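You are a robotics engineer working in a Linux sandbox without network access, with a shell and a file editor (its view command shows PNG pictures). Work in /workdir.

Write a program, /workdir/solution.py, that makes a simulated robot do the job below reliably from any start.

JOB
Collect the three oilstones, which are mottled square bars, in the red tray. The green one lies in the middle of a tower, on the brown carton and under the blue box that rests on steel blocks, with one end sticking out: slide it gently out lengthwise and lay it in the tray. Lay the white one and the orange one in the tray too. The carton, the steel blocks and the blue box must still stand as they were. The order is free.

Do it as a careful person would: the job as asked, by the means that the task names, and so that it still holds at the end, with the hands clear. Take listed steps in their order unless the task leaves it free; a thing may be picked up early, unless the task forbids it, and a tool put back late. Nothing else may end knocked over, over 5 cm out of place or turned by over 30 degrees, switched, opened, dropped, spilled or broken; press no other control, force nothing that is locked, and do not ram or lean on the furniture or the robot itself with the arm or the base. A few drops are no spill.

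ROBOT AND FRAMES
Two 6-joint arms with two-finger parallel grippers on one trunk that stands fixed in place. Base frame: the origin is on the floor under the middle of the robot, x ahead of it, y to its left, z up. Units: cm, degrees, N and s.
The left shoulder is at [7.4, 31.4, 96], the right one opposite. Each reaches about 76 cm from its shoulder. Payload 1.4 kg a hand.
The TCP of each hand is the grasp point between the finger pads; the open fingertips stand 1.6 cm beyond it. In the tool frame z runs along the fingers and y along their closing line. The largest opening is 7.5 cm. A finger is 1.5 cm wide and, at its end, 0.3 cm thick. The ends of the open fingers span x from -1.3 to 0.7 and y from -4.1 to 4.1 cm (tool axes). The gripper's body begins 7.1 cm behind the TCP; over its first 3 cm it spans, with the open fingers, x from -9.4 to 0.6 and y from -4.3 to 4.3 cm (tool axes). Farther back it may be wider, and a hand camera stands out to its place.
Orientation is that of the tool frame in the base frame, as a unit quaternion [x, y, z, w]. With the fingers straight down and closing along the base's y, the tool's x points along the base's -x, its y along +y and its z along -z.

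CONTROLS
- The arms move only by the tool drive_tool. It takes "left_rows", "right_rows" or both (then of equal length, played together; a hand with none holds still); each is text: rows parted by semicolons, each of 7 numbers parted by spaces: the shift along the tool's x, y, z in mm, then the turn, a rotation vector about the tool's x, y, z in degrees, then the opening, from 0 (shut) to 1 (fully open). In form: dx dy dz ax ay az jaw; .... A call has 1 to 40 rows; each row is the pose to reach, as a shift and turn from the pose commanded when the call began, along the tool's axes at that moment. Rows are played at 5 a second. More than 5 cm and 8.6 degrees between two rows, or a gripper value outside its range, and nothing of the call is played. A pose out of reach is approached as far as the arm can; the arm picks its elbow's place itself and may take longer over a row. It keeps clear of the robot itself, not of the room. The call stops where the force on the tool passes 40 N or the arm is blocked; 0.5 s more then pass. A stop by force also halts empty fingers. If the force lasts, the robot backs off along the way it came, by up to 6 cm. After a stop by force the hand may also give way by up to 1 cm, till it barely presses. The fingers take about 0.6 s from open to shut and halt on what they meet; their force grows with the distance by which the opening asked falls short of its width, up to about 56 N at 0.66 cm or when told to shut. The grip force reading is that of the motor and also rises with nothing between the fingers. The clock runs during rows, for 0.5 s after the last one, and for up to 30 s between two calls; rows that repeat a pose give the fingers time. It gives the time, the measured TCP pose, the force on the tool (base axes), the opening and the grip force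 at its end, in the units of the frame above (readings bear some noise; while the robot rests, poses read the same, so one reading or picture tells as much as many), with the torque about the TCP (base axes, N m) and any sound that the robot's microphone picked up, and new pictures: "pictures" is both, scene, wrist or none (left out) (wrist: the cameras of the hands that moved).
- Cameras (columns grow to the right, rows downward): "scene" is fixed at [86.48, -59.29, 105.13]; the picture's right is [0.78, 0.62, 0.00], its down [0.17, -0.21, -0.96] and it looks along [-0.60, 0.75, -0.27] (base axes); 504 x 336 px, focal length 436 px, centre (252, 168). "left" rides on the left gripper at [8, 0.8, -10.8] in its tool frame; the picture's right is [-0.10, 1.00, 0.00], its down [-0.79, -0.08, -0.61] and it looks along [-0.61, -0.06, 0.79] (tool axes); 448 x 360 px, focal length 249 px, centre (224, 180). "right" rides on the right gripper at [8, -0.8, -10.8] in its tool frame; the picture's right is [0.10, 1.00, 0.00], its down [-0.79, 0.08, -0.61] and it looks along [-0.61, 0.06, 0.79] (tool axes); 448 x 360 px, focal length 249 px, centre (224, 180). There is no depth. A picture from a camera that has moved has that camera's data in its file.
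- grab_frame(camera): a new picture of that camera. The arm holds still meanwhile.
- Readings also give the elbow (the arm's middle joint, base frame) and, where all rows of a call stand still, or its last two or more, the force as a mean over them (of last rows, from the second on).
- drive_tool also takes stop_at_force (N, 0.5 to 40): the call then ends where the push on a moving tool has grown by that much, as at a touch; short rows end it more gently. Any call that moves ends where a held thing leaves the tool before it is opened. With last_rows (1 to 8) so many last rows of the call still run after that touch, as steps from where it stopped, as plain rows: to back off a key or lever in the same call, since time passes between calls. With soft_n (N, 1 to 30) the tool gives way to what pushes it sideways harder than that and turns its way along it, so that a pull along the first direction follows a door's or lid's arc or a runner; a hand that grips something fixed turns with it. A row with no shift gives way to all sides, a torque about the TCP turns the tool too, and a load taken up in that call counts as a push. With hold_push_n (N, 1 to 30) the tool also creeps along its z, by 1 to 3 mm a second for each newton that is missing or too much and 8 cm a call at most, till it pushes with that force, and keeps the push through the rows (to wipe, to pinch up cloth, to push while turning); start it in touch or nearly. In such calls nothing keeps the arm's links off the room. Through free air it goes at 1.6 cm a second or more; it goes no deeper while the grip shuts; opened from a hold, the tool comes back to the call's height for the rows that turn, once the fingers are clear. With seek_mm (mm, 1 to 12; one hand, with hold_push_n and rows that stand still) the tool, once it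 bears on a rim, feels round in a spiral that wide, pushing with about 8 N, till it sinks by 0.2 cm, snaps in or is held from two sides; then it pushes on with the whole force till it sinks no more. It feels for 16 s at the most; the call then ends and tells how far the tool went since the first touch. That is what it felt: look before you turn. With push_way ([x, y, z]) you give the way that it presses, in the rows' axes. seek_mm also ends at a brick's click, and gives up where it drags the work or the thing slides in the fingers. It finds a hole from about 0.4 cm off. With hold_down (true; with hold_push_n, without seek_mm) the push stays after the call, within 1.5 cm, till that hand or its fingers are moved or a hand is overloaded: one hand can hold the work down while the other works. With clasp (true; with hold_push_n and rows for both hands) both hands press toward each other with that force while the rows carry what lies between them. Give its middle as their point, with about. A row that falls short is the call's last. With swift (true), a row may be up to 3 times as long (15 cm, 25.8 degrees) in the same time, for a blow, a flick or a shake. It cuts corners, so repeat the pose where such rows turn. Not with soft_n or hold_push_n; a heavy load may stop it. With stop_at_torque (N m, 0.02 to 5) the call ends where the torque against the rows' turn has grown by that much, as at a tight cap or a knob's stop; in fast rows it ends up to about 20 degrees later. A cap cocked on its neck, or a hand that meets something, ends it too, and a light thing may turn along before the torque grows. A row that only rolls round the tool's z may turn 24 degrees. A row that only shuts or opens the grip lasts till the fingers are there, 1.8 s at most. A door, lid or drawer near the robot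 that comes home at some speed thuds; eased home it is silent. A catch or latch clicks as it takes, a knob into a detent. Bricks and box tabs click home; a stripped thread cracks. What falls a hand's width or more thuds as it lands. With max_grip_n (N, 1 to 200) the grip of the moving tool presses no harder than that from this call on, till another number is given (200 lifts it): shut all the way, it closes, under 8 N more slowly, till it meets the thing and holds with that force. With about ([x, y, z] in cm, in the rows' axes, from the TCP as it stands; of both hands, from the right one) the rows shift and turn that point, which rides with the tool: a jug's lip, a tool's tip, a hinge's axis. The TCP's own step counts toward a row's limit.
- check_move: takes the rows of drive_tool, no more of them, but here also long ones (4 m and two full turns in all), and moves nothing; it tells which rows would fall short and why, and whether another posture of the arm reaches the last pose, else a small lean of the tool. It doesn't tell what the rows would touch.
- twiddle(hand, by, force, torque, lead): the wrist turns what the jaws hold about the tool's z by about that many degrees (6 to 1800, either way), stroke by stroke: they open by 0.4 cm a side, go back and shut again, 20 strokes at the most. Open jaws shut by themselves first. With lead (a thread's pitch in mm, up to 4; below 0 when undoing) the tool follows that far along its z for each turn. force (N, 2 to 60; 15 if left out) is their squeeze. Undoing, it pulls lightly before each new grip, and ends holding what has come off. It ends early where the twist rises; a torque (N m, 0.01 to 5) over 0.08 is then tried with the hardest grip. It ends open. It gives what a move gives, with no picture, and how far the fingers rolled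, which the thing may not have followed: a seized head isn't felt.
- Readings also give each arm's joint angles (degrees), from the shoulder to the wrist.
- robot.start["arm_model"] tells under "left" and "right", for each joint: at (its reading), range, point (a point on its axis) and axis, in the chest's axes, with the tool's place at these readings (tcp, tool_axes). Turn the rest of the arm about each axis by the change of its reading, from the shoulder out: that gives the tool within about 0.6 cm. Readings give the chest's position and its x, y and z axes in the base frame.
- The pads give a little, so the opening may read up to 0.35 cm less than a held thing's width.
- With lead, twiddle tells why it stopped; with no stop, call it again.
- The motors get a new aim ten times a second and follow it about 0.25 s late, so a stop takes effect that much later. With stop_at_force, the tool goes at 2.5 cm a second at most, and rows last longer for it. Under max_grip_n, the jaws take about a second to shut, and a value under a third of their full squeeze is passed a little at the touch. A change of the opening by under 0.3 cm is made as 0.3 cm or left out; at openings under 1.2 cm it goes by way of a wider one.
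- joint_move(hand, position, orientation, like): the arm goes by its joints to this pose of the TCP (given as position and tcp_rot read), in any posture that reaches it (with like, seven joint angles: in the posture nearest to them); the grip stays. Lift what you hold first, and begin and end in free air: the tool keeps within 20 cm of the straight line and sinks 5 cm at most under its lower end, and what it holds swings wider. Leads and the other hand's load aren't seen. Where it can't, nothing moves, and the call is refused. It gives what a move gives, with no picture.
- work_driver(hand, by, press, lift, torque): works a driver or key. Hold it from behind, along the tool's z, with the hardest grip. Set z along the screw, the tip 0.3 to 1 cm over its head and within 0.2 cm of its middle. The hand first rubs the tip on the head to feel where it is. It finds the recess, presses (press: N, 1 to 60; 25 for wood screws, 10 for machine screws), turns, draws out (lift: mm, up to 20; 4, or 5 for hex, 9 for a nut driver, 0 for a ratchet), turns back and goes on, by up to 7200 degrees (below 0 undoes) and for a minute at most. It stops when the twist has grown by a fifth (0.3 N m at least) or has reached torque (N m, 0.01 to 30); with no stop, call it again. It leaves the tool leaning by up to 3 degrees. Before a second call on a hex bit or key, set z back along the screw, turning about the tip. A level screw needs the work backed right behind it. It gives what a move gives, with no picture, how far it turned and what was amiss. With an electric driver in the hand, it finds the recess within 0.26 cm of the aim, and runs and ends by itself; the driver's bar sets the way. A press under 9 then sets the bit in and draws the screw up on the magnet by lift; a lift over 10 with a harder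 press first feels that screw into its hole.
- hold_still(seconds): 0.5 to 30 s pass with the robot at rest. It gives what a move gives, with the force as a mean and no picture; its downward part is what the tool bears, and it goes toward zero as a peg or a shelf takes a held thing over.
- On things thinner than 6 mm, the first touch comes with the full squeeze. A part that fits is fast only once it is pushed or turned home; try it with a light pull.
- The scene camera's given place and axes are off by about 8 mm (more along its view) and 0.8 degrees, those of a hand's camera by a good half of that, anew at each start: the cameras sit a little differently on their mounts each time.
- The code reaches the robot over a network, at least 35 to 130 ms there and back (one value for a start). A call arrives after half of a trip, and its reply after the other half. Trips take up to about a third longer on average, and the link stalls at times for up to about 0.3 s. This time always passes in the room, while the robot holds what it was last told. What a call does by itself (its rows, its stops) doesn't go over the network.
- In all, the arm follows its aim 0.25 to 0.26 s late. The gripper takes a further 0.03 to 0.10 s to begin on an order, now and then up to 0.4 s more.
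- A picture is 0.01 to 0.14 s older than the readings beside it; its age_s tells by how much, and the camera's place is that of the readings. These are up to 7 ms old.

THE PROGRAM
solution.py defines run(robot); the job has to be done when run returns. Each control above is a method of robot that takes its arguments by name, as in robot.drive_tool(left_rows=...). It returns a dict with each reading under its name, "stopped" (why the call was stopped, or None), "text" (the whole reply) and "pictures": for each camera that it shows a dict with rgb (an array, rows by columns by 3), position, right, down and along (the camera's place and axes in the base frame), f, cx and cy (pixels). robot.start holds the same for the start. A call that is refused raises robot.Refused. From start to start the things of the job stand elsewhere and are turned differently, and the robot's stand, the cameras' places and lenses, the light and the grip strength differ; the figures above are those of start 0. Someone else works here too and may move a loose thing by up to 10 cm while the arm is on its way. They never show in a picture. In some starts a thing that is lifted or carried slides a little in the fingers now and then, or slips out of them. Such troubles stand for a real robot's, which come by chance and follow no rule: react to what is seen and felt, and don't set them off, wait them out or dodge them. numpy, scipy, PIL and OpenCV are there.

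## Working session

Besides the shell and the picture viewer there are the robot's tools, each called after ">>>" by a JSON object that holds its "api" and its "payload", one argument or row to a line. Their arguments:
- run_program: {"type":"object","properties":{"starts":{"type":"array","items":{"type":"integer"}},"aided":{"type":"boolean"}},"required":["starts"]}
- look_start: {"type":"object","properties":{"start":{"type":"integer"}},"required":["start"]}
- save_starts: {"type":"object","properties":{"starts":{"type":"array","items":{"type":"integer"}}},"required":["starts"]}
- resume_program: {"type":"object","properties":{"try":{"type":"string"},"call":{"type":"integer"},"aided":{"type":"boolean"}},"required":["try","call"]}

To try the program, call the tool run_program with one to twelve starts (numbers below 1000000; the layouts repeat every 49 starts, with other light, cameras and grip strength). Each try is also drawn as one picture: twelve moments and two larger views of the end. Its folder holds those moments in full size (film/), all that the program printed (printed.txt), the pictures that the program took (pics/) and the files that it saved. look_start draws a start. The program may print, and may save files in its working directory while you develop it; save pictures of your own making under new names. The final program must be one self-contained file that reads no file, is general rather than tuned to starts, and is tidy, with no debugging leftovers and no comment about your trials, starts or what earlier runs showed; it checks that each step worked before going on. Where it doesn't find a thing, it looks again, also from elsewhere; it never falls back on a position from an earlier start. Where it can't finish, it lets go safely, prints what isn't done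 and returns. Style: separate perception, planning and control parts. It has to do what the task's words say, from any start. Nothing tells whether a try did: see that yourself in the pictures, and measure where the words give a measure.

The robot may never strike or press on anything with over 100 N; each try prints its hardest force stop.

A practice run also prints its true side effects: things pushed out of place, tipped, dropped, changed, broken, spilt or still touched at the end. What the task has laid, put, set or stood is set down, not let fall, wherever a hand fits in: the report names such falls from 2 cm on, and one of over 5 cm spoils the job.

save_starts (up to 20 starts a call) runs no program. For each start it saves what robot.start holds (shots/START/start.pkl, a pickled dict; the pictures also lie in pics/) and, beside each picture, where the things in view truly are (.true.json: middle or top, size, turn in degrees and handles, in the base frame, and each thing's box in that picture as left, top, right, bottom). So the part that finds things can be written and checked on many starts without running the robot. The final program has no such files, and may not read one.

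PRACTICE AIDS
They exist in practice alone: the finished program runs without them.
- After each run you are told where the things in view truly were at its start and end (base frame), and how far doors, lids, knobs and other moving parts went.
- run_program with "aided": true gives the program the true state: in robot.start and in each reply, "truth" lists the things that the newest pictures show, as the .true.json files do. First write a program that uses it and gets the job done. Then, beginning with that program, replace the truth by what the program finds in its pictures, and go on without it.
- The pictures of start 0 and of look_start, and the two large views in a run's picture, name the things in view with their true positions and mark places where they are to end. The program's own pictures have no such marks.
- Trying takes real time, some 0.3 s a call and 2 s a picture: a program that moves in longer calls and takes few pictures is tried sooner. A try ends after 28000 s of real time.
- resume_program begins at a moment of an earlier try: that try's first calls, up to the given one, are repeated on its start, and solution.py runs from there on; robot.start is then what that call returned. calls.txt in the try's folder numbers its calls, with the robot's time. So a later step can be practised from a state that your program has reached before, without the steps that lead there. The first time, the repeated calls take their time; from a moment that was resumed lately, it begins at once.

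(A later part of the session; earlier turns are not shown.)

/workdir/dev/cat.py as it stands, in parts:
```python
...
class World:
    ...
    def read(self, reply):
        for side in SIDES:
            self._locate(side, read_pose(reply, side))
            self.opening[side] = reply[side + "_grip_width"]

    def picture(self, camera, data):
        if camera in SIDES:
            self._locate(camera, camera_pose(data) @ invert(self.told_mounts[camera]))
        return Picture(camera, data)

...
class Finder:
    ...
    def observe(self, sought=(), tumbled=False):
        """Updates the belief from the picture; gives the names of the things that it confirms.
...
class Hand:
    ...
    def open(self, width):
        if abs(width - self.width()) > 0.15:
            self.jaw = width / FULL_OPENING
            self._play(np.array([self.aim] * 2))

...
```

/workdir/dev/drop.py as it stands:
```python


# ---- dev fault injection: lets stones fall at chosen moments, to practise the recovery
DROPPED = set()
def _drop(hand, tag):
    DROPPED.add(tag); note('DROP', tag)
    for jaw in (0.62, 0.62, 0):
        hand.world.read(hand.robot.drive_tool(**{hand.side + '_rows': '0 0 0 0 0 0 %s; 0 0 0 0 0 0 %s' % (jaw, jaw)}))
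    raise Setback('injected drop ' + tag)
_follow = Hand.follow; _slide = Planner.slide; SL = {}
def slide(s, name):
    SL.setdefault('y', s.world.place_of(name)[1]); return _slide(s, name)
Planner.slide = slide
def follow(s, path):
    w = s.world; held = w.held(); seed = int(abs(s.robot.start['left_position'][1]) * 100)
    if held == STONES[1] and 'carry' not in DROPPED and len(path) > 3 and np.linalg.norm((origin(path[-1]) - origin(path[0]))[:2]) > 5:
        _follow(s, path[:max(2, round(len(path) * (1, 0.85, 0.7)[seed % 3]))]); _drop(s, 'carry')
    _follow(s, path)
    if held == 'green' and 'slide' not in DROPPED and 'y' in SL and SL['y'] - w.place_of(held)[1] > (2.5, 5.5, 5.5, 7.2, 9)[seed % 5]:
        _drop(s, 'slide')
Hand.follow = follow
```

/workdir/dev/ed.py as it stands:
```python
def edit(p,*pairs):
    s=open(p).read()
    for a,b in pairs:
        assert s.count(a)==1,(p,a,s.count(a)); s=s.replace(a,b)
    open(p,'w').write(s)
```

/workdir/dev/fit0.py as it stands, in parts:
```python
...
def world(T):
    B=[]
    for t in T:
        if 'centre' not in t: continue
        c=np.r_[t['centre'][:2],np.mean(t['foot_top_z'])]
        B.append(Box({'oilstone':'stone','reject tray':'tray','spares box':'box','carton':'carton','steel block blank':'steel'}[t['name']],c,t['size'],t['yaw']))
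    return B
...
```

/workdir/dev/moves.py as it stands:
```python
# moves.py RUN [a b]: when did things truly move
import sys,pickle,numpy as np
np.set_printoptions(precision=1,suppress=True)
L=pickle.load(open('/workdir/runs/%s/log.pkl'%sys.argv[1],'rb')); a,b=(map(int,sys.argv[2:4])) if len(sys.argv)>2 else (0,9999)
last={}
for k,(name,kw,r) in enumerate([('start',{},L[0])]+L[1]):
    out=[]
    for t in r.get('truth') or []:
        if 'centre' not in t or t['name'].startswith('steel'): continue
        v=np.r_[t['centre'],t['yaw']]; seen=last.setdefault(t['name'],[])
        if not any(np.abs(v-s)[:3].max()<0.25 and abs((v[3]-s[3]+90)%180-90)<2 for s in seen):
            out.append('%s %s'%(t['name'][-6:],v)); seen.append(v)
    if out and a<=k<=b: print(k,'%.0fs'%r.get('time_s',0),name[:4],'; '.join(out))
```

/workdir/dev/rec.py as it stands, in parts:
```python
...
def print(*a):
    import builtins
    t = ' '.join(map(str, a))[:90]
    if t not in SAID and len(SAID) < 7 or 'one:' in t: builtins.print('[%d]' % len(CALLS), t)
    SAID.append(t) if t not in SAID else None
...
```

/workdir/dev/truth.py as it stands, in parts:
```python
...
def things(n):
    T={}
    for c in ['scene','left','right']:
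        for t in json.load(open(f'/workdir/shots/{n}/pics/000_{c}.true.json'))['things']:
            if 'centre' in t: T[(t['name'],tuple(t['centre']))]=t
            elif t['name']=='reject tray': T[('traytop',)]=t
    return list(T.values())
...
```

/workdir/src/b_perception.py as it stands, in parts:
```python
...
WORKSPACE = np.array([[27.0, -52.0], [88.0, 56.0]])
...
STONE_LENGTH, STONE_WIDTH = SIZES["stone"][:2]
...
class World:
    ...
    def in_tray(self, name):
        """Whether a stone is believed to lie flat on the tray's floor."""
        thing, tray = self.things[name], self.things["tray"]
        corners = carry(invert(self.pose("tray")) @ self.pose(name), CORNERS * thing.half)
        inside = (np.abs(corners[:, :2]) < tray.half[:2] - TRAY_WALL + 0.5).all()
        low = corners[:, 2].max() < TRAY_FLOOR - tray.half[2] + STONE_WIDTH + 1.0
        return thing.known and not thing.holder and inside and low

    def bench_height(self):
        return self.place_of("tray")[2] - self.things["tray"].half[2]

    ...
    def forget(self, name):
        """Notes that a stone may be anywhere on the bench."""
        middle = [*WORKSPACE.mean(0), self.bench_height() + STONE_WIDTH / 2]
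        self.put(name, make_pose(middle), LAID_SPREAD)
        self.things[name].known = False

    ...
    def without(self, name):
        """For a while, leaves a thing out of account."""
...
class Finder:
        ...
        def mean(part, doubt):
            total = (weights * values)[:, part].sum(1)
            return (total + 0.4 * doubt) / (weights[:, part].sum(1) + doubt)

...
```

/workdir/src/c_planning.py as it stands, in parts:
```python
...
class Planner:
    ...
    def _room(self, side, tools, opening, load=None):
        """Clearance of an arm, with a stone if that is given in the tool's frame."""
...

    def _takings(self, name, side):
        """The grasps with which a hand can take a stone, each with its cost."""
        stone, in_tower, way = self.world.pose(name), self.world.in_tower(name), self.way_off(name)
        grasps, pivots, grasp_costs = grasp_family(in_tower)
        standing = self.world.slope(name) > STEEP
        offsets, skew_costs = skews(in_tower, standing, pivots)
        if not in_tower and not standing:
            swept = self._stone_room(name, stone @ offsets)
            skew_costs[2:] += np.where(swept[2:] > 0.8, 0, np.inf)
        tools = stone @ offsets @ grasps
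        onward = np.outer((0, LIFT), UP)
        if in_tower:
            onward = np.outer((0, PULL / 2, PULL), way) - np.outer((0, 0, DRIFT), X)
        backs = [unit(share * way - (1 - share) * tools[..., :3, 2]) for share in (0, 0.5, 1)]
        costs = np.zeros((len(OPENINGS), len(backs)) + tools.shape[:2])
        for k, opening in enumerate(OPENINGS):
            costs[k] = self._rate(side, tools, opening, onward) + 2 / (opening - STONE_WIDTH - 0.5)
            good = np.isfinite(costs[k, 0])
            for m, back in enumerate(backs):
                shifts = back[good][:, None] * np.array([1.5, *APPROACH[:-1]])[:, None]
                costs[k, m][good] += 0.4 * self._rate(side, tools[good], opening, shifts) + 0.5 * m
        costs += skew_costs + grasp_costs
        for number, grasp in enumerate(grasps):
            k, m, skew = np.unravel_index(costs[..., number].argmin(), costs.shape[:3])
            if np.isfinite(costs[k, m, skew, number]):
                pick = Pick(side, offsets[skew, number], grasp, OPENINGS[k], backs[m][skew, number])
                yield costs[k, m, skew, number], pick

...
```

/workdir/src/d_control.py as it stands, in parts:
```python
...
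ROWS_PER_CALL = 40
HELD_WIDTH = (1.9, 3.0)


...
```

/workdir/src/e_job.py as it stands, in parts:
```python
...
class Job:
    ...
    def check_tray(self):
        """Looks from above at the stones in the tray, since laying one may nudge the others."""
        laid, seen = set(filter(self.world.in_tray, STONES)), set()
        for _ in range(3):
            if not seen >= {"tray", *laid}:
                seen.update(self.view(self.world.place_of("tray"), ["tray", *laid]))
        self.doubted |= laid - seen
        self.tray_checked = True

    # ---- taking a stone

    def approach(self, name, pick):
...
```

```bash
cd /workdir && sed -n 78,81p /tmp/ref_a.txt | cut -c1-230; echo; sed -n 78,81p /tmp/new_a.txt | cut -c1-230; tail -1 /tmp/ref_a.txt; tail -1 /tmp/new_a.txt
cat > /tmp/cmp.py <<'EOF'
import glob,pickle,numpy as np
def load(d):
    g={}; exec(''.join(open(f).read() for f in sorted(glob.glob(d+'/*.py'))),g); return g
A,B=load('/workdir/dev/src_v4'),load('/workdir/src')
start,CALLS,SNAPS,EVENTS=pickle.load(open('/workdir/runs/017_start47/log.pkl','rb'))
a,b=A['World'](start),B['World'](start)
for ev in EVENTS:
    if ev[0]=='read': a.read(ev[1]); b.read(ev[1])
    elif ev[0]=='look':
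        k=ev[1]
        if k>6: break
        c,snap,cam,sought,ar,kw=SNAPS[k]; d=CALLS[c-1][2]['pictures'][cam]
        fa=a.observe(a.picture(cam,d),sought); fb=B['Finder'](b,b.picture(cam,d)).observe(sought)
        print(k,fa==fb,np.abs(a.state-b.state).max(),a.random.bit_generator.state==b.random.bit_generator.state)
EOF
OMP_NUM_THREADS=1 python3 /tmp/cmp.py
```

```text
4 r c d0.9/2.8 e(-0.5 0.3 0.0 1); t d1.4/2.6 e(0.1 -0.4 0.0 1); f d1.2/2.7 e(0.0 -0.1 0.1 1) | c 0.49/0.19/0.6/3 t 0.66/0.80/0.4/5 f 0.84/0.72/1.0/1
5 r t d0.2/0.5 e(0.0 -0.3 0.0 1); f d0.2/0.4 e(-0.1 0.0 0.1 1); s d0.3/0.6 e(0.5 -0.2 0.1 2) | !c 0.40/0.00/0.2/0 t 0.69/0.89/1.0/1 f 0.72/0.62/0.8/0 s 0.64/0.53/0.5/3
6 r t d1.2/0.3 e(-0.0 0.3 -0.0 1); f d0.7/0.4 e(0.2 0.3 0.0 1); s d0.7/0.3 e(0.8 0.1 0.0 2) | !c 0.00/0.00/0.0/0 t+ 0.78/0.65/0.7/3 f 0.72/0.57/1.0/11 s 0.48/0.57/0.5/1
7 r c d0.7/0.2 e(-0.2 0.7 0.0 1); t d0.8/0.2 e(0.2 0.1 0.0 1); f d0.7/0.2 e(0.4 0.4 0.1 1); s d0.7/0.2 e(0.9 0.1 0.1 2) | c 0.70/0.29/0.3/2 t 0.50/0.58/0.4/5 f 0.70/0.58/1.0/1 s 0.70/0.19/0.5/1

4 r c d0.9/2.8 e(-0.5 0.3 0.0 1); t d1.4/2.6 e(0.1 -0.4 0.0 1); f d1.2/2.7 e(0.0 -0.1 0.1 1) | c 0.49/0.19/0.6/3 t 0.66/0.80/0.4/5 f 0.84/0.72/1.0/1
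5 r t d0.2/0.4 e(0.0 -0.3 0.0 1); f d0.2/0.4 e(-0.1 0.0 0.1 1); s d0.3/0.5 e(0.5 -0.2 0.1 2) | !c 0.40/0.00/0.2/0 t 0.69/0.89/1.0/1 f 0.72/0.62/0.8/0 s 0.58/0.52/0.5/2
6 r t d1.1/0.1 e(-0.2 0.3 0.0 1); f d0.5/0.3 e(0.1 0.2 0.1 1) | !c 0.00/0.00/0.0/0 t+ 0.78/0.65/0.7/4 f 0.73/0.57/1.0/10 !s 0.45/0.57/0.5/1
7 r c d0.7/0.2 e(-0.2 0.7 0.0 1); t d0.9/0.2 e(0.2 0.1 0.0 1); f d0.7/0.2 e(0.4 0.4 0.1 1); s d0.7/0.2 e(1.0 0.1 0.1 2) | c 0.72/0.29/0.3/2 t 0.50/0.58/0.4/5 f 0.70/0.58/1.0/1 s 0.67/0.18/0.5/1
017_start47 78s B42/44 n152 su1.5 MISS c5 (other 0) JUMP g*36:0.5/6 s51:1.0/174 ERR 
017_start47 78s B42/44 n151 su1.6 MISS c5 (other 1) JUMP g*36:0.5/6 s51:1.0/174 ERR 
0 True 0.0 True
1 True 0.0 True
2 True 0.0 True
3 True 3.220179678464774e-11 True
4 True 1.0338434552892295e-09 True
5 True 0.08637872580492001 True
6 False 0.17506940959860107 True
```

```bash
cd /workdir && for r in runs/017_*; do echo -n "$r: "; grep -c "PICK second" $r/notes.txt; done; cat src/*.py dev/rec.py dev/drop.py > solution.py && python3 -c "import solution" && echo built
```

```text
runs/017_start34: 2
runs/017_start36: 6
runs/017_start37: 1
runs/017_start4: 3
runs/017_start41: 2
runs/017_start42: 2
runs/017_start43: 2
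runs/017_start46: 2
runs/017_start47: 5
runs/017_start48: 2
built
```

>>> {"api": "run_program", "payload": {
  "starts": [37,36,47,34],
  "aided": true
}}

```text
start 37: the program ran to its end; ended at 471 s after 244 calls; force stops 0; side effects: none; picture: runs/018_start37/film.png
truly, at the start (base frame, cm): oilstone middle [47.5, 27.0, 82.2], turned -90.0 degrees; reject tray top [50.5, -6.5, 71.5], turned 46.0 degrees; oilstone middle [49.0, 18.7, 72.2], turned 13.0 degrees; oilstone middle [40.0, -21.9, 72.2], turned 0.0 degrees; spares box middle [42.5, 33.1, 88.0], turned -90.0 degrees; steel block blank middle [42.5, 33.1, 84.0], turned -90.0 degrees; steel block blank middle [42.5, 33.1, 82.0], turned -90.0 degrees; steel block blank middle [51.5, 33.1, 84.0], turned -90.0 degrees; steel block blank middle [51.5, 33.1, 82.0], turned -90.0 degrees; carton middle [47.0, 31.1, 76.0], turned -85.0 degrees; reject tray middle [50.5, -6.5, 72.2], turned 46.0 degrees
truly, at the end (base frame, cm): oilstone middle [48.2, -3.6, 72.7], turned -135.0 degrees; reject tray top [50.4, -6.7, 71.5], turned 46.0 degrees; oilstone middle [52.1, -10.6, 72.7], turned 47.0 degrees; oilstone middle [50.7, -6.8, 72.7], turned 46.0 degrees; spares box middle [42.5, 33.1, 88.0], turned -90.0 degrees; steel block blank middle [42.5, 33.1, 84.0], turned -90.0 degrees; steel block blank middle [42.5, 33.1, 82.0], turned -90.0 degrees; steel block blank middle [51.5, 33.1, 84.0], turned -90.0 degrees; steel block blank middle [51.5, 33.1, 82.0], turned -90.0 degrees; carton middle [47.0, 31.1, 76.0], turned -85.0 degrees
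[33] the left hand was stopped: stopped in row 6 (left hand): the held thing left the tool; the
[58] the left hand was stopped: stopped in row 9 (left hand): the held thing left the tool; the
[84] the left hand was stopped: stopped in row 5 (left hand): the held thing left the tool; the
[117] injected drop carry
[180] injected drop slide
[244] Done: the three stones lie in the tray.

start 36: the program ran to its end; ended at 369 s after 200 calls; force stops 0; side effects: none; picture: runs/018_start36/film.png
truly, at the start (base frame, cm): oilstone middle [52.5, 12.6, 82.2], turned -90.0 degrees; reject tray top [52.0, -19.3, 71.5], turned -112.0 degrees; oilstone middle [52.3, 2.6, 72.2], turned 12.0 degrees; oilstone middle [41.1, -41.2, 72.2], turned -19.0 degrees; spares box middle [47.5, 18.7, 88.0], turned -90.0 degrees; steel block blank middle [47.5, 18.7, 84.0], turned -90.0 degrees; steel block blank middle [47.5, 18.7, 82.0], turned -90.0 degrees; reject tray middle [52.0, -19.3, 72.2], turned -112.0 degrees; steel block blank middle [56.5, 18.7, 84.0], turned -90.0 degrees; steel block blank middle [56.5, 18.7, 82.0], turned -90.0 degrees; carton middle [52.0, 16.7, 76.0], turned -85.0 degrees
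truly, at the end (base frame, cm): oilstone middle [48.6, -17.1, 72.7], turned -111.0 degrees; reject tray top [52.0, -19.3, 71.5], turned -112.0 degrees; oilstone middle [52.4, -19.5, 72.7], turned 68.0 degrees; oilstone middle [55.1, -22.9, 72.7], turned 69.0 degrees; spares box middle [47.5, 18.8, 88.0], turned -90.0 degrees; steel block blank middle [47.5, 18.8, 84.0], turned -90.0 degrees; steel block blank middle [47.5, 18.7, 82.0], turned -90.0 degrees; steel block blank middle [56.5, 18.8, 84.0], turned -90.0 degrees; steel block blank middle [56.5, 18.7, 82.0], turned -90.0 degrees
[59] injected drop carry
[85] the right hand was stopped: stopped in row 6 (right hand): the held thing left the tool; t
[155] injected drop slide
[167] the green stone is not where it was
[200] Done: the three stones lie in the tray.

start 47: the program ran to its end; ended at 484 s after 258 calls; force stops 0; side effects: none; picture: runs/018_start47/film.png
truly, at the start (base frame, cm): oilstone middle [60.7, 25.9, 82.2], turned -90.0 degrees; reject tray top [49.0, -11.0, 71.5], turned -178.0 degrees; oilstone middle [55.6, 3.8, 72.2], turned -4.0 degrees; oilstone middle [65.4, -20.5, 72.2], turned -75.0 degrees; spares box middle [55.7, 32.0, 88.0], turned -90.0 degrees; reject tray middle [49.0, -11.0, 72.2], turned -178.0 degrees; steel block blank middle [55.7, 32.0, 84.0], turned -90.0 degrees; steel block blank middle [55.7, 32.0, 82.0], turned -90.0 degrees; steel block blank middle [64.7, 32.0, 84.0], turned -90.0 degrees; carton middle [60.2, 30.0, 76.0], turned -85.0 degrees; steel block blank middle [64.7, 32.0, 82.0], turned -90.0 degrees
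truly, at the end (base frame, cm): oilstone middle [45.1, -14.1, 72.7], turned 170.0 degrees; reject tray top [48.0, -9.5, 71.5], turned 171.0 degrees; oilstone middle [47.9, -10.6, 72.7], turned -15.0 degrees; oilstone middle [47.8, -5.5, 72.7], turned -10.0 degrees; spares box middle [55.7, 32.0, 88.0], turned -90.0 degrees; steel block blank middle [55.7, 32.0, 84.0], turned -90.0 degrees; steel block blank middle [55.7, 32.0, 82.0], turned -90.0 degrees; steel block blank middle [64.7, 32.0, 84.0], turned -90.0 degrees; carton middle [60.2, 30.0, 76.0], turned -85.0 degrees; steel block blank middle [64.7, 32.0, 82.0], turned -90.0 degrees
[35] the right hand was stopped: stopped in row 4 (right hand): the held thing left the tool; t
[55] the right hand was stopped: stopped in row 6 (right hand): the held thing left the tool; t
[118] injected drop carry
[213] injected drop slide
[258] Done: the three stones lie in the tray.

start 34: the program ran to its end; ended at 818 s after 385 calls; force stops 0; side effects: reject tray was pushed out of place; oilstone was dropped, not set down; oilstone was let fall 5 cm into its place; picture: runs/018_start34/film.png
truly, at the start (base frame, cm): oilstone middle [61.7, 20.9, 82.2], turned -90.0 degrees; reject tray top [68.2, -13.9, 71.5], turned -8.0 degrees; oilstone middle [56.6, 9.2, 72.2], turned -124.0 degrees; oilstone middle [60.9, -36.5, 72.2], turned -155.0 degrees; spares box middle [56.7, 27.0, 88.0], turned -90.0 degrees; steel block blank middle [56.7, 27.0, 84.0], turned -90.0 degrees; steel block blank middle [56.7, 27.0, 82.0], turned -90.0 degrees
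truly, at the end (base frame, cm): oilstone middle [54.2, 4.9, 72.7], turned 144.0 degrees; reject tray top [51.3, 3.7, 71.5], turned -36.0 degrees; oilstone middle [69.9, 5.4, 72.2], turned 171.0 degrees; oilstone middle [46.7, -0.6, 72.7], turned 144.0 degrees; spares box middle [56.7, 27.0, 88.0], turned -90.0 degrees; steel block blank middle [56.7, 27.0, 84.0], turned -90.0 degrees; steel block blank middle [56.7, 27.0, 82.0], turned -90.0 degrees
[67] injected drop carry
[95] the place for the second loose stone has changed
[128] the first loose stone is not where it was
[130] the first loose stone offers no grasp
[133] the second loose stone is not where it was
[197] injected drop slide
[245] the left hand was stopped: stopped in row 6 (left hand): the held thing left the tool; the
[385] Not done: these stones are yet to be laid: first loose, second loose
```

View /workdir/runs/018_start34/film.png

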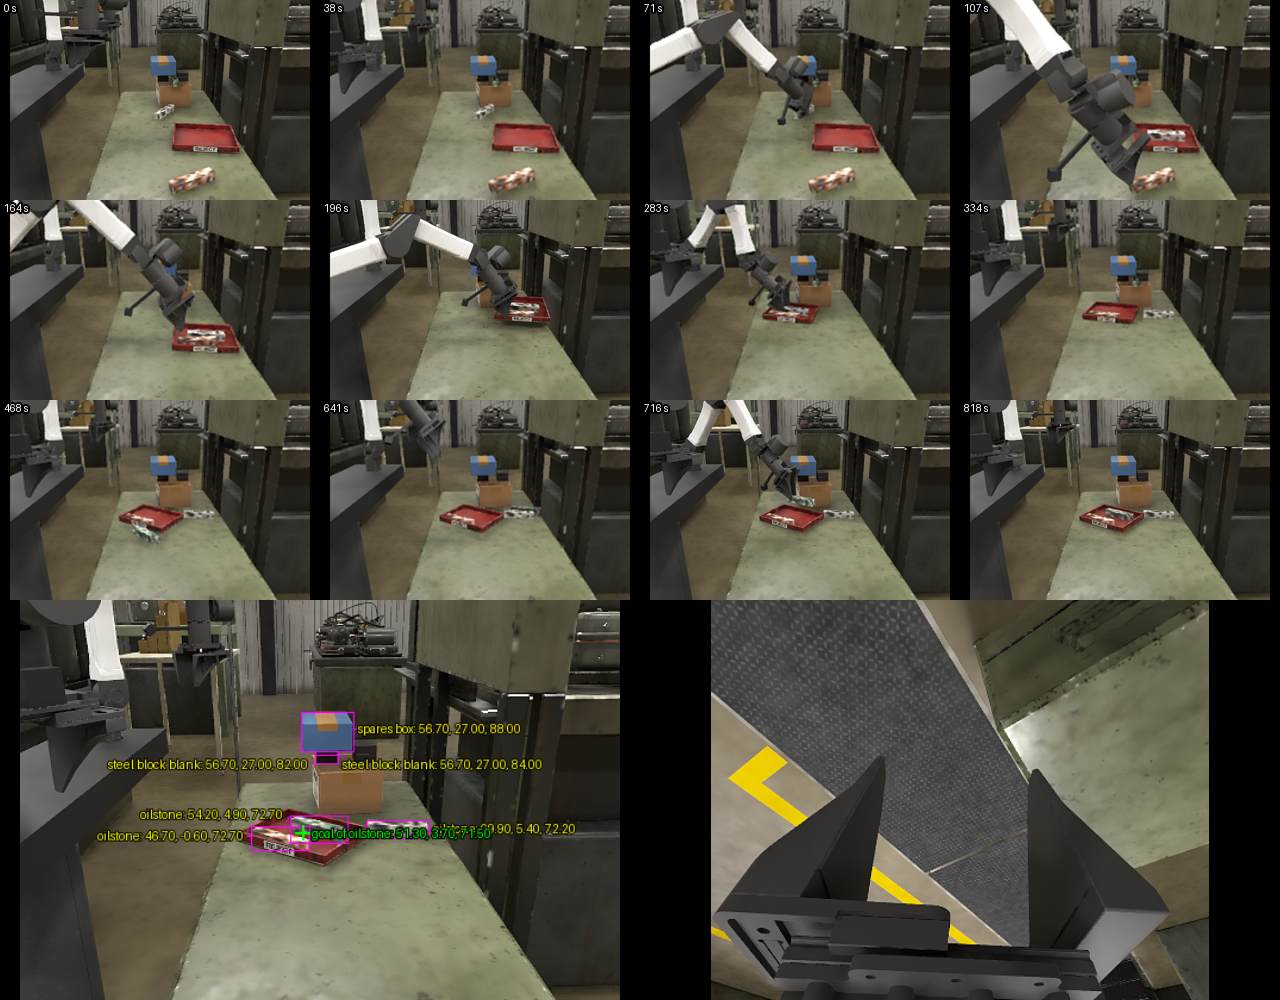

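```bash
cd /workdir; cat dev/n; python3 dev/moves.py 018_start34 60 260 | cut -c1-200 | head -70
```

```text
#!/bin/sh
# n RUN first last : notes between two call numbers, short
awk -F: -v a=$2 -v b=$3 '$1>=a && $1<=b' /workdir/runs/$1/notes.txt | sed 's/ e([^)]*)//g; s/; [bg] d[0-9.\/]*//; s/  */ /g; s/array//' | cut -c1-${4:-170}
62 125s driv lstone [  61.   -36.5   77.7 -155. ]
64 129s driv lstone [  65.5  -17.7   78.3 -177. ]
65 130s driv lstone [  65.4  -18.    72.7 -178. ]
83 172s driv lstone [ 68.8 -13.6  72.7 172. ]; lstone [  65.5  -17.6   72.7 -179. ]; t tray [ 68.3 -13.4  72.2  -9. ]
84 173s driv lstone [ 65.6 -18.3  72.7 178. ]
85 174s driv lstone [ 68.  -12.5  72.7 180. ]; lstone [  65.7  -18.4   72.8 -180. ]; t tray [ 67.2 -12.2  72.2   0. ]
87 182s driv lstone [  65.5  -12.9   74.  -180. ]; lstone [  63.2  -18.8   74.5 -179. ]; t tray [ 64.6 -12.6  73.6   1. ]
88 182s driv lstone [  66.   -12.8   74.8 -180. ]; lstone [  63.8  -18.7   75.2 -179. ]; t tray [ 65.2 -12.5  74.3   1. ]
89 183s driv lstone [  66.1  -12.8   75.8 -180. ]; lstone [  63.8  -18.7   76.1 -180. ]; t tray [ 65.3 -12.4  75.3   0. ]
91 188s driv lstone [ 69.4  -4.6  74.3 173. ]; lstone [ 66.3 -10.1  74.8 173. ]; t tray [68.6 -4.1 73.8 -7. ]
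93 189s driv lstone [ 69.5  -4.4  75.3 172. ]; lstone [ 66.5  -9.9  75.6 173. ]; t tray [68.8 -4.  74.8 -7. ]
97 193s driv lstone [ 71.1   2.8  76.5 174. ]; lstone [ 68.1  -2.8  75.7 174. ]; t tray [70.3  3.3 76.1 -6. ]
98 194s driv lstone [ 71.1   2.6  76.8 174. ]; lstone [ 68.1  -2.9  76.  174. ]; t tray [70.3  3.1 76.4 -6. ]
99 195s driv lstone [ 70.9   2.5  76.3 174. ]; t tray [70.1  3.  75.9 -6. ]
103 200s driv lstone [ 51.1   8.6  75.2 165. ]; lstone [ 47.3   3.5  75.7 165. ]; t tray [ 50.3   9.1  74.6 -15. ]
104 201s driv lstone [ 51.6   8.6  76.2 164. ]; lstone [ 47.8   3.6  76.6 164. ]; t tray [ 51.    9.2  75.6 -16. ]
107 204s driv lstone [ 51.7   8.6  76.9 164. ]; lstone [ 47.9   3.6  77.2 164. ]; t tray [ 51.    9.1  76.3 -16. ]
109 207s driv lstone [ 51.8   8.6  73.  164. ]; lstone [ 47.9   3.6  73.3 164. ]; t tray [ 51.2   9.1  72.5 -16. ]
112 209s driv lstone [ 52.1   8.6  72.9 163. ]; lstone [ 48.2   3.6  73.  163. ]
114 212s driv lstone [ 48.2   3.6  72.7 163. ]; t tray [ 51.4   9.1  72.2 -17. ]
150 294s driv lstone [ 52.    8.6  78.1 163. ]
152 297s driv lstone [ 69.8   5.2  78.4 170. ]
153 298s driv lstone [ 69.5   5.5  77.1 170. ]
157 301s driv lstone [ 69.8   5.5  77.4 170. ]
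158 304s driv lstone [ 70.1   5.3  72.8 170. ]
159 304s driv lstone [ 69.9   5.5  72.3 170. ]
192 365s driv lstone [ 60.7  20.2  82.3 -90. ]
193 366s driv lstone [ 60.7  19.3  82.3 -89. ]
194 368s driv lstone [ 60.8  18.1  82.4 -89. ]
197 371s driv lstone [ 60.7  18.3  82.7 -89. ]
199 374s driv lstone [ 60.8  16.8  82.5 -89. ]
200 376s driv lstone [ 61.   15.1  82.5 -89. ]
201 378s driv lstone [ 60.9  13.6  82.5 -89. ]
202 379s driv lstone [ 60.9  11.9  82.5 -90. ]
203 381s driv lstone [ 60.9  10.5  82.5 -89. ]
204 382s driv lstone [ 60.8   9.2  82.2 -90. ]
206 394s driv lstone [ 51.2 -10.7  85.1  96. ]; lstone [ 46.   -0.8  72.7 143. ]; t tray [ 50.9   3.4  72.2 -36. ]
207 397s driv lstone [ 50.  -11.7  76.9 128. ]
209 399s driv lstone [ 49.3 -11.1  76.8 128. ]
211 402s driv lstone [ 49.7 -11.1  72.9 128. ]
212 403s driv lstone [ 49.8 -11.1  72.6 128. ]
216 407s driv lstone [ 49.6 -11.3  72.2 128. ]
217 409s driv lstone [ 49.5 -11.5  72.2 130. ]
231 446s driv lstone [ 46.4  -0.7  72.7 144. ]
245 459s driv lstone [ 48.9 -11.   72.2 129. ]
```

```bash
cd /workdir && dev/n 018_start34 62 140 200 | grep -v "settle" | head -70
```

```text
63: LOOK#17 r 2s t d0.1/0.2; f d0.1/0.2; s* d0.2/0.3 | t 0.57/0.35/0.8/1 f 0.83/0.38/1.0/1 s 0.72/0.47/0.3/0
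63: PLACES second loose (True, ([ -2. , 4. , 0.55, 0. , 0. , 180. ])) cost 0.0
64: DROP carry
67: SETBACK injected drop carry
72: LOOK#18 r 4s t d0.3/0.4; f d0.3/0.3; s d0.7/0.3 | t 0.79/0.73/0.8/2 f 0.71/0.77/1.0/1 s+ 0.73/0.59/1.0/0
74: LOOK#19 r 4s b d0.2/0.2; t d0.1/0.2; f d0.1/0.1; s d0.2/0.1 | c 0.57/0.18/0.8/0 t 0.54/0.74/1.0/1 f 0.78/0.54/0.9/1 s 0.76/0.36/0.8/0
76: LOOK#20 r 3s b d0.1/0.2; t d0.1/0.2; f d0.1/0.2; s d0.4/0.7 | c 0.53/0.22/0.7/0 t 0.55/0.77/1.0/0 f 0.76/0.63/1.0/0 s+ 0.65/0.70/1.0/0
76: PICK second loose R s5.2 t39 cost 0.0
78: LOOK#21 r 1s t d0.2/0.3; f d0.2/0.3; s d0.2/0.7 | t 0.60/0.65/0.9/2 f 0.75/0.46/1.0/1 s 0.71/0.63/0.9/2
80: LOOK#22 r 2s t d0.1/0.4; f d0.1/0.4; s d0.1/0.6 | t 0.64/0.55/0.8/3 f 0.76/0.34/0.8/0 s 0.76/0.39/0.9/1
82: LOOK#23 r 1s t d0.0/0.4; f d0.0/0.3; s d0.0/0.3 | t 0.68/0.50/0.7/3 f 0.78/0.32/0.6/0 s 0.80/0.19/0.9/0
86: SHUT 2.96
90: LOOK#24 r 2s s* d2.1/2.9 | !t 0.16/0.25/0.6/1 !f 0.10/-0.03/0.5/0 s++ 0.64/0.14/0.8/2
90: PLACES second loose (True, ([ 1. , 4. , 0.55, 0. , 0. , 180. ])) cost 0.0
94: LOOK#25 r 1s s* d0.0/0.1 | !t 0.00/0.08/0.7/0 !f 0.09/0.06/0.5/0 s 0.80/0.10/0.8/0
95: LOOK#26 s 1s t d15.6/1.9 | !c 0.28/0.21/1.0/0 t+ 0.61/0.44/0.7/0 !f 0.42/-0.09/1.0/0
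95: SETBACK the place for the second loose stone has changed
96: LOOK#27 r 1s s* d0.0/0.1 | !t 0.14/0.27/0.5/17 !f 0.10/0.07/0.5/0 s 0.81/0.09/0.8/0
96: PLACES second loose (True, ([ 1. , -4. , 0.78, -0. , -18.82, 179.01])) cost 0.0
100: LOOK#28 r 1s s* d0.0/0.1 | !t 0.09/0.23/0.6/13 !f 0.12/0.04/1.0/0 s 0.82/0.06/0.8/0
101: LOOK#29 s 1s t d8.1/3.7 | !c 0.28/0.28/1.0/0 t+ 0.51/0.27/0.7/0 !f 0.09/0.02/1.0/0
101: SETBACK the place for the second loose stone has changed
102: LOOK#30 r 1s s* d0.0/0.0 | !t 0.00/0.02/0.6/0 !f 0.11/0.04/1.0/0 s 0.83/0.05/0.8/0
102: PLACES second loose (False, ([ 50.61, 3.37, 73.32, 0. , 0. , 162.74])) cost 0.0
106: LOOK#31 r 1s b d0.7/0.7; s* d0.0/0.0 | c 0.47/0.16/0.6/7 !t 0.19/0.01/0.4/1 !f 0.03/0.02/0.6/0 s 0.77/-0.00/0.8/0
118: LOOK#32 r 2s b d0.4/0.5; s d1.7/0.7 | c 0.52/0.17/0.7/4 !t 0.01/-0.00/0.8/0 !f 0.04/0.02/0.7/0 s+ 0.76/0.62/1.0/1
121: LOOK#33 r 2s b d0.3/0.2; s d0.3/0.2 | c 0.60/0.54/1.0/1 !t+ 0.12/0.15/0.9/0 !f 0.02/0.04/0.4/0 s 0.55/0.30/1.0/0
123: LOOK#34 r 2s b d0.3/0.1; s d0.2/0.2 | c 0.69/0.38/0.7/1 !t+ 0.34/0.29/0.7/0 !f 0.02/0.02/0.7/0 s 0.87/0.73/0.6/2
125: LOOK#35 r 2s b d0.3/0.4; s d0.3/0.4 | c 0.55/0.14/0.6/2 !t+ 0.24/0.42/0.8/0 !f 0.01/0.00/0.3/0 s 0.75/0.51/0.5/1
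125: PICK first loose R s3.0 t44 cost 0.0
128: LOOK#36 r 1s f d14.6/0.8 | !t 0.00/0.06/0.4/0 f+ 0.70/0.16/1.0/1
128: SETBACK the first loose stone is not where it was
128: PICK first loose None cost 0.0
130: LOOK#37 r 1s b d0.3/0.2 | c 0.54/0.16/0.6/0 !t 0.00/0.04/0.6/0 !f+ 0.35/0.14/1.0/0
130: SETBACK the first loose stone offers no grasp
130: PICK second loose L s5.2 t49 cost 0.0
133: LOOK#38 l 2s b d0.1/0.2; s d8.8/1.7 | c 0.52/0.17/0.6/1 !t 0.02/0.04/0.8/0 !f 0.38/0.04/1.0/0 s+ 0.72/0.30/0.9/1
133: SETBACK the second loose stone is not where it was
133: PICK second loose L s5.2 t49 cost 0.0
136: LOOK#39 l 2s b d0.3/0.5; s d2.3/1.6 | c 0.59/0.20/0.3/3 !t 0.01/-0.01/0.7/0 !f 0.47/0.18/0.8/0 s+ 0.82/0.45/1.0/2
136: SETBACK the second loose stone is not where it was
136: PICK second loose L s5.2 t49 cost 0.0
138: LOOK#40 l 1s b d0.1/0.2; s d0.1/0.2 | c 0.64/0.21/0.4/3 !t 0.02/-0.02/0.6/0 !f 0.58/0.12/0.8/2 s 0.82/0.45/1.0/0
140: LOOK#41 l 3s b d0.2/0.3; s d0.3/0.3 | c 0.38/0.06/0.2/0 !t 0.05/0.10/0.6/0 !f 0.60/0.07/0.7/3 s 0.71/0.27/1.0/10
```

```bash
cd /workdir && grep -h "SHUT" runs/01[2-8]*/notes.txt | awk '{print $3}' | sort -n | uniq -c | awk '{printf "%s:%s ",$2,$1}'; echo; python3 dev/moves.py 018_start47 118 215 | grep tray | cut -c1-200; dev/n 018_start47 118 175 170 | grep -v "settle\|LOOK"; echo; python3 - <<'EOF'
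import pickle,glob,numpy as np
vals=[]
for f in sorted(glob.glob('/workdir/runs/01[5-8]_*/log.pkl')):
    start,CALLS,_,_=pickle.load(open(f,'rb'))
    for n,k,r in CALLS:
        if n=='drive_tool':
            for s in ('left','right'):
                rows=k.get(s+'_rows')
                if rows and float(rows.split()[-1])==0 and r[s+'_grip_width']>1: vals.append((r[s+'_grip_width'],f.split('/')[-2]))
v=np.array([a for a,_ in vals]); print(len(v),np.percentile(v,[0,0.5,5,50,95,99,99.8,100]))
from collections import Counter
print(Counter(b for a,b in vals if a>2.6), Counter(b for a,b in vals if a<2.1))
EOF
```

```text
0.00:10 2.30:1 2.42:1 2.44:16 2.45:89 2.46:78 2.47:27 2.48:21 2.52:1 2.56:1 2.96:1 
141 276s driv lstone [ 48.7 -10.8  72.7  -2. ]; lstone [56.8 -5.4 74.4 -8. ]; t tray [ 48.7 -10.7  72.2 177. ]
142 277s driv lstone [ 48.1 -10.1  72.7 -11. ]; lstone [ 56.4  -6.1  74.2 -20. ]; t tray [ 48.2  -9.6  72.2 170. ]
118: SETBACK injected drop carry
127: PICK second loose R s5.2 t39 cost 0.0
143: SHUT 2.47
144: SETBACK the right hand was stopped: stopped in row 6 (right hand): the held thing left the tool; the commanded pose is now the measured one
155: PICK second loose R s0.0 t33 cost 0.0
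171: SHUT 2.47
173: PLACES second loose (True, ([ -1. , 4. , 0.55, -0. , 0. , 180. ])) cost 0.0

1400 [2.3  2.3  2.44 2.46 2.48 2.96 2.96 2.96]
Counter({'018_start34': 20}) Counter()
```

```bash
cd /workdir && cp /tmp/plan.txt /tmp/plan_old.txt 2>/dev/null; python3 - <<'EOF'
exec(open('dev/ed.py').read())
edit('src/c_planning.py',
('''    def _takings(self, name, side):
''','''    def _closes_freely(self, name, side, tools, opening):
        """At which tool poses the closing fingers meet nothing but the stone."""
        with self.world.without(name):
            return np.all([self._room(side, tools, width)[0] > 0
                           for width in np.linspace(opening, STONE_WIDTH, 5)[1:]], 0)

    def _takings(self, name, side):
'''),
('''            good = np.isfinite(costs[k, 0])
''','''            good = np.isfinite(costs[k, 0])
            good[good] = self._closes_freely(name, side, tools[good], opening)
            costs[k][:, ~good] = np.inf
'''))
edit('src/d_control.py',('''HELD_WIDTH = (1.9, 3.0)
''','''HELD_WIDTH = (2.1, 2.7)     # what the fingers read with a stone, and nothing else, between them
'''))
edit('src/b_perception.py',
('''        """Notes that a stone may be anywhere on the bench."""
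        middle = [*WORKSPACE.mean(0), self.bench_height() + STONE_WIDTH / 2]
''','''        """Notes that a loose thing may be anywhere on the bench."""
        middle = [*WORKSPACE.mean(0), self.bench_height() + self.things[name].half[2]]
'''),
('''        return thing.known and not thing.holder and inside and low
''','''        return thing.known and tray.known and not thing.holder and inside and low
'''))
edit('src/e_job.py',
('''        self.doubted |= laid - seen
        self.tray_checked = True
''','''        self.doubted |= laid - seen
        self.tray_checked = True
        if "tray" not in seen:
            self.world.forget("tray")
'''))
EOF
./mk.sh; dev/plan_all.sh; grep -c " ok " /tmp/plan.txt; f(){ sed -E 's/ [0-9]+s / /; s/ [0-9]+( \||$)/\1/g' $1; }; diff <(f /tmp/plan_old.txt) <(f /tmp/plan.txt) | cut -c1-170 | head -30; awk '{print $3}' /tmp/plan.txt | sort -n | tail -1
```

```text
49
9c9
< 8 ok  f:R s2.0 t39>T | s:R s2.0 t44>T | g:L s-5.4 t-7 r-90>(44,13) | g:R s2.0 t44>T
---
> 8 ok  f:R s2.0 t39>T | s:R s2.0 t44>T | g:L s-5.4 t-7 r-90>(46,7) | g:R s2.0 t44>T
21c21
< 20 ok  f:R s2.0 t33>T | s:R s2.0 t24 o6>T | g:R s-5.4 t-7 r-90>(37,-7) | g:L s4.0 t24>T
---
> 20 ok  f:R s2.0 t33>T | s:R s2.0 t24 o6>T | g:R s-5.4 t-7 r-90>(38,-9) | g:L s4.0 t24>T
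15s
```

```bash
cd /workdir; cat src/*.py dev/rec.py dev/drop.py > solution.py && python3 -c "import solution" && echo built
```

```text
built
```

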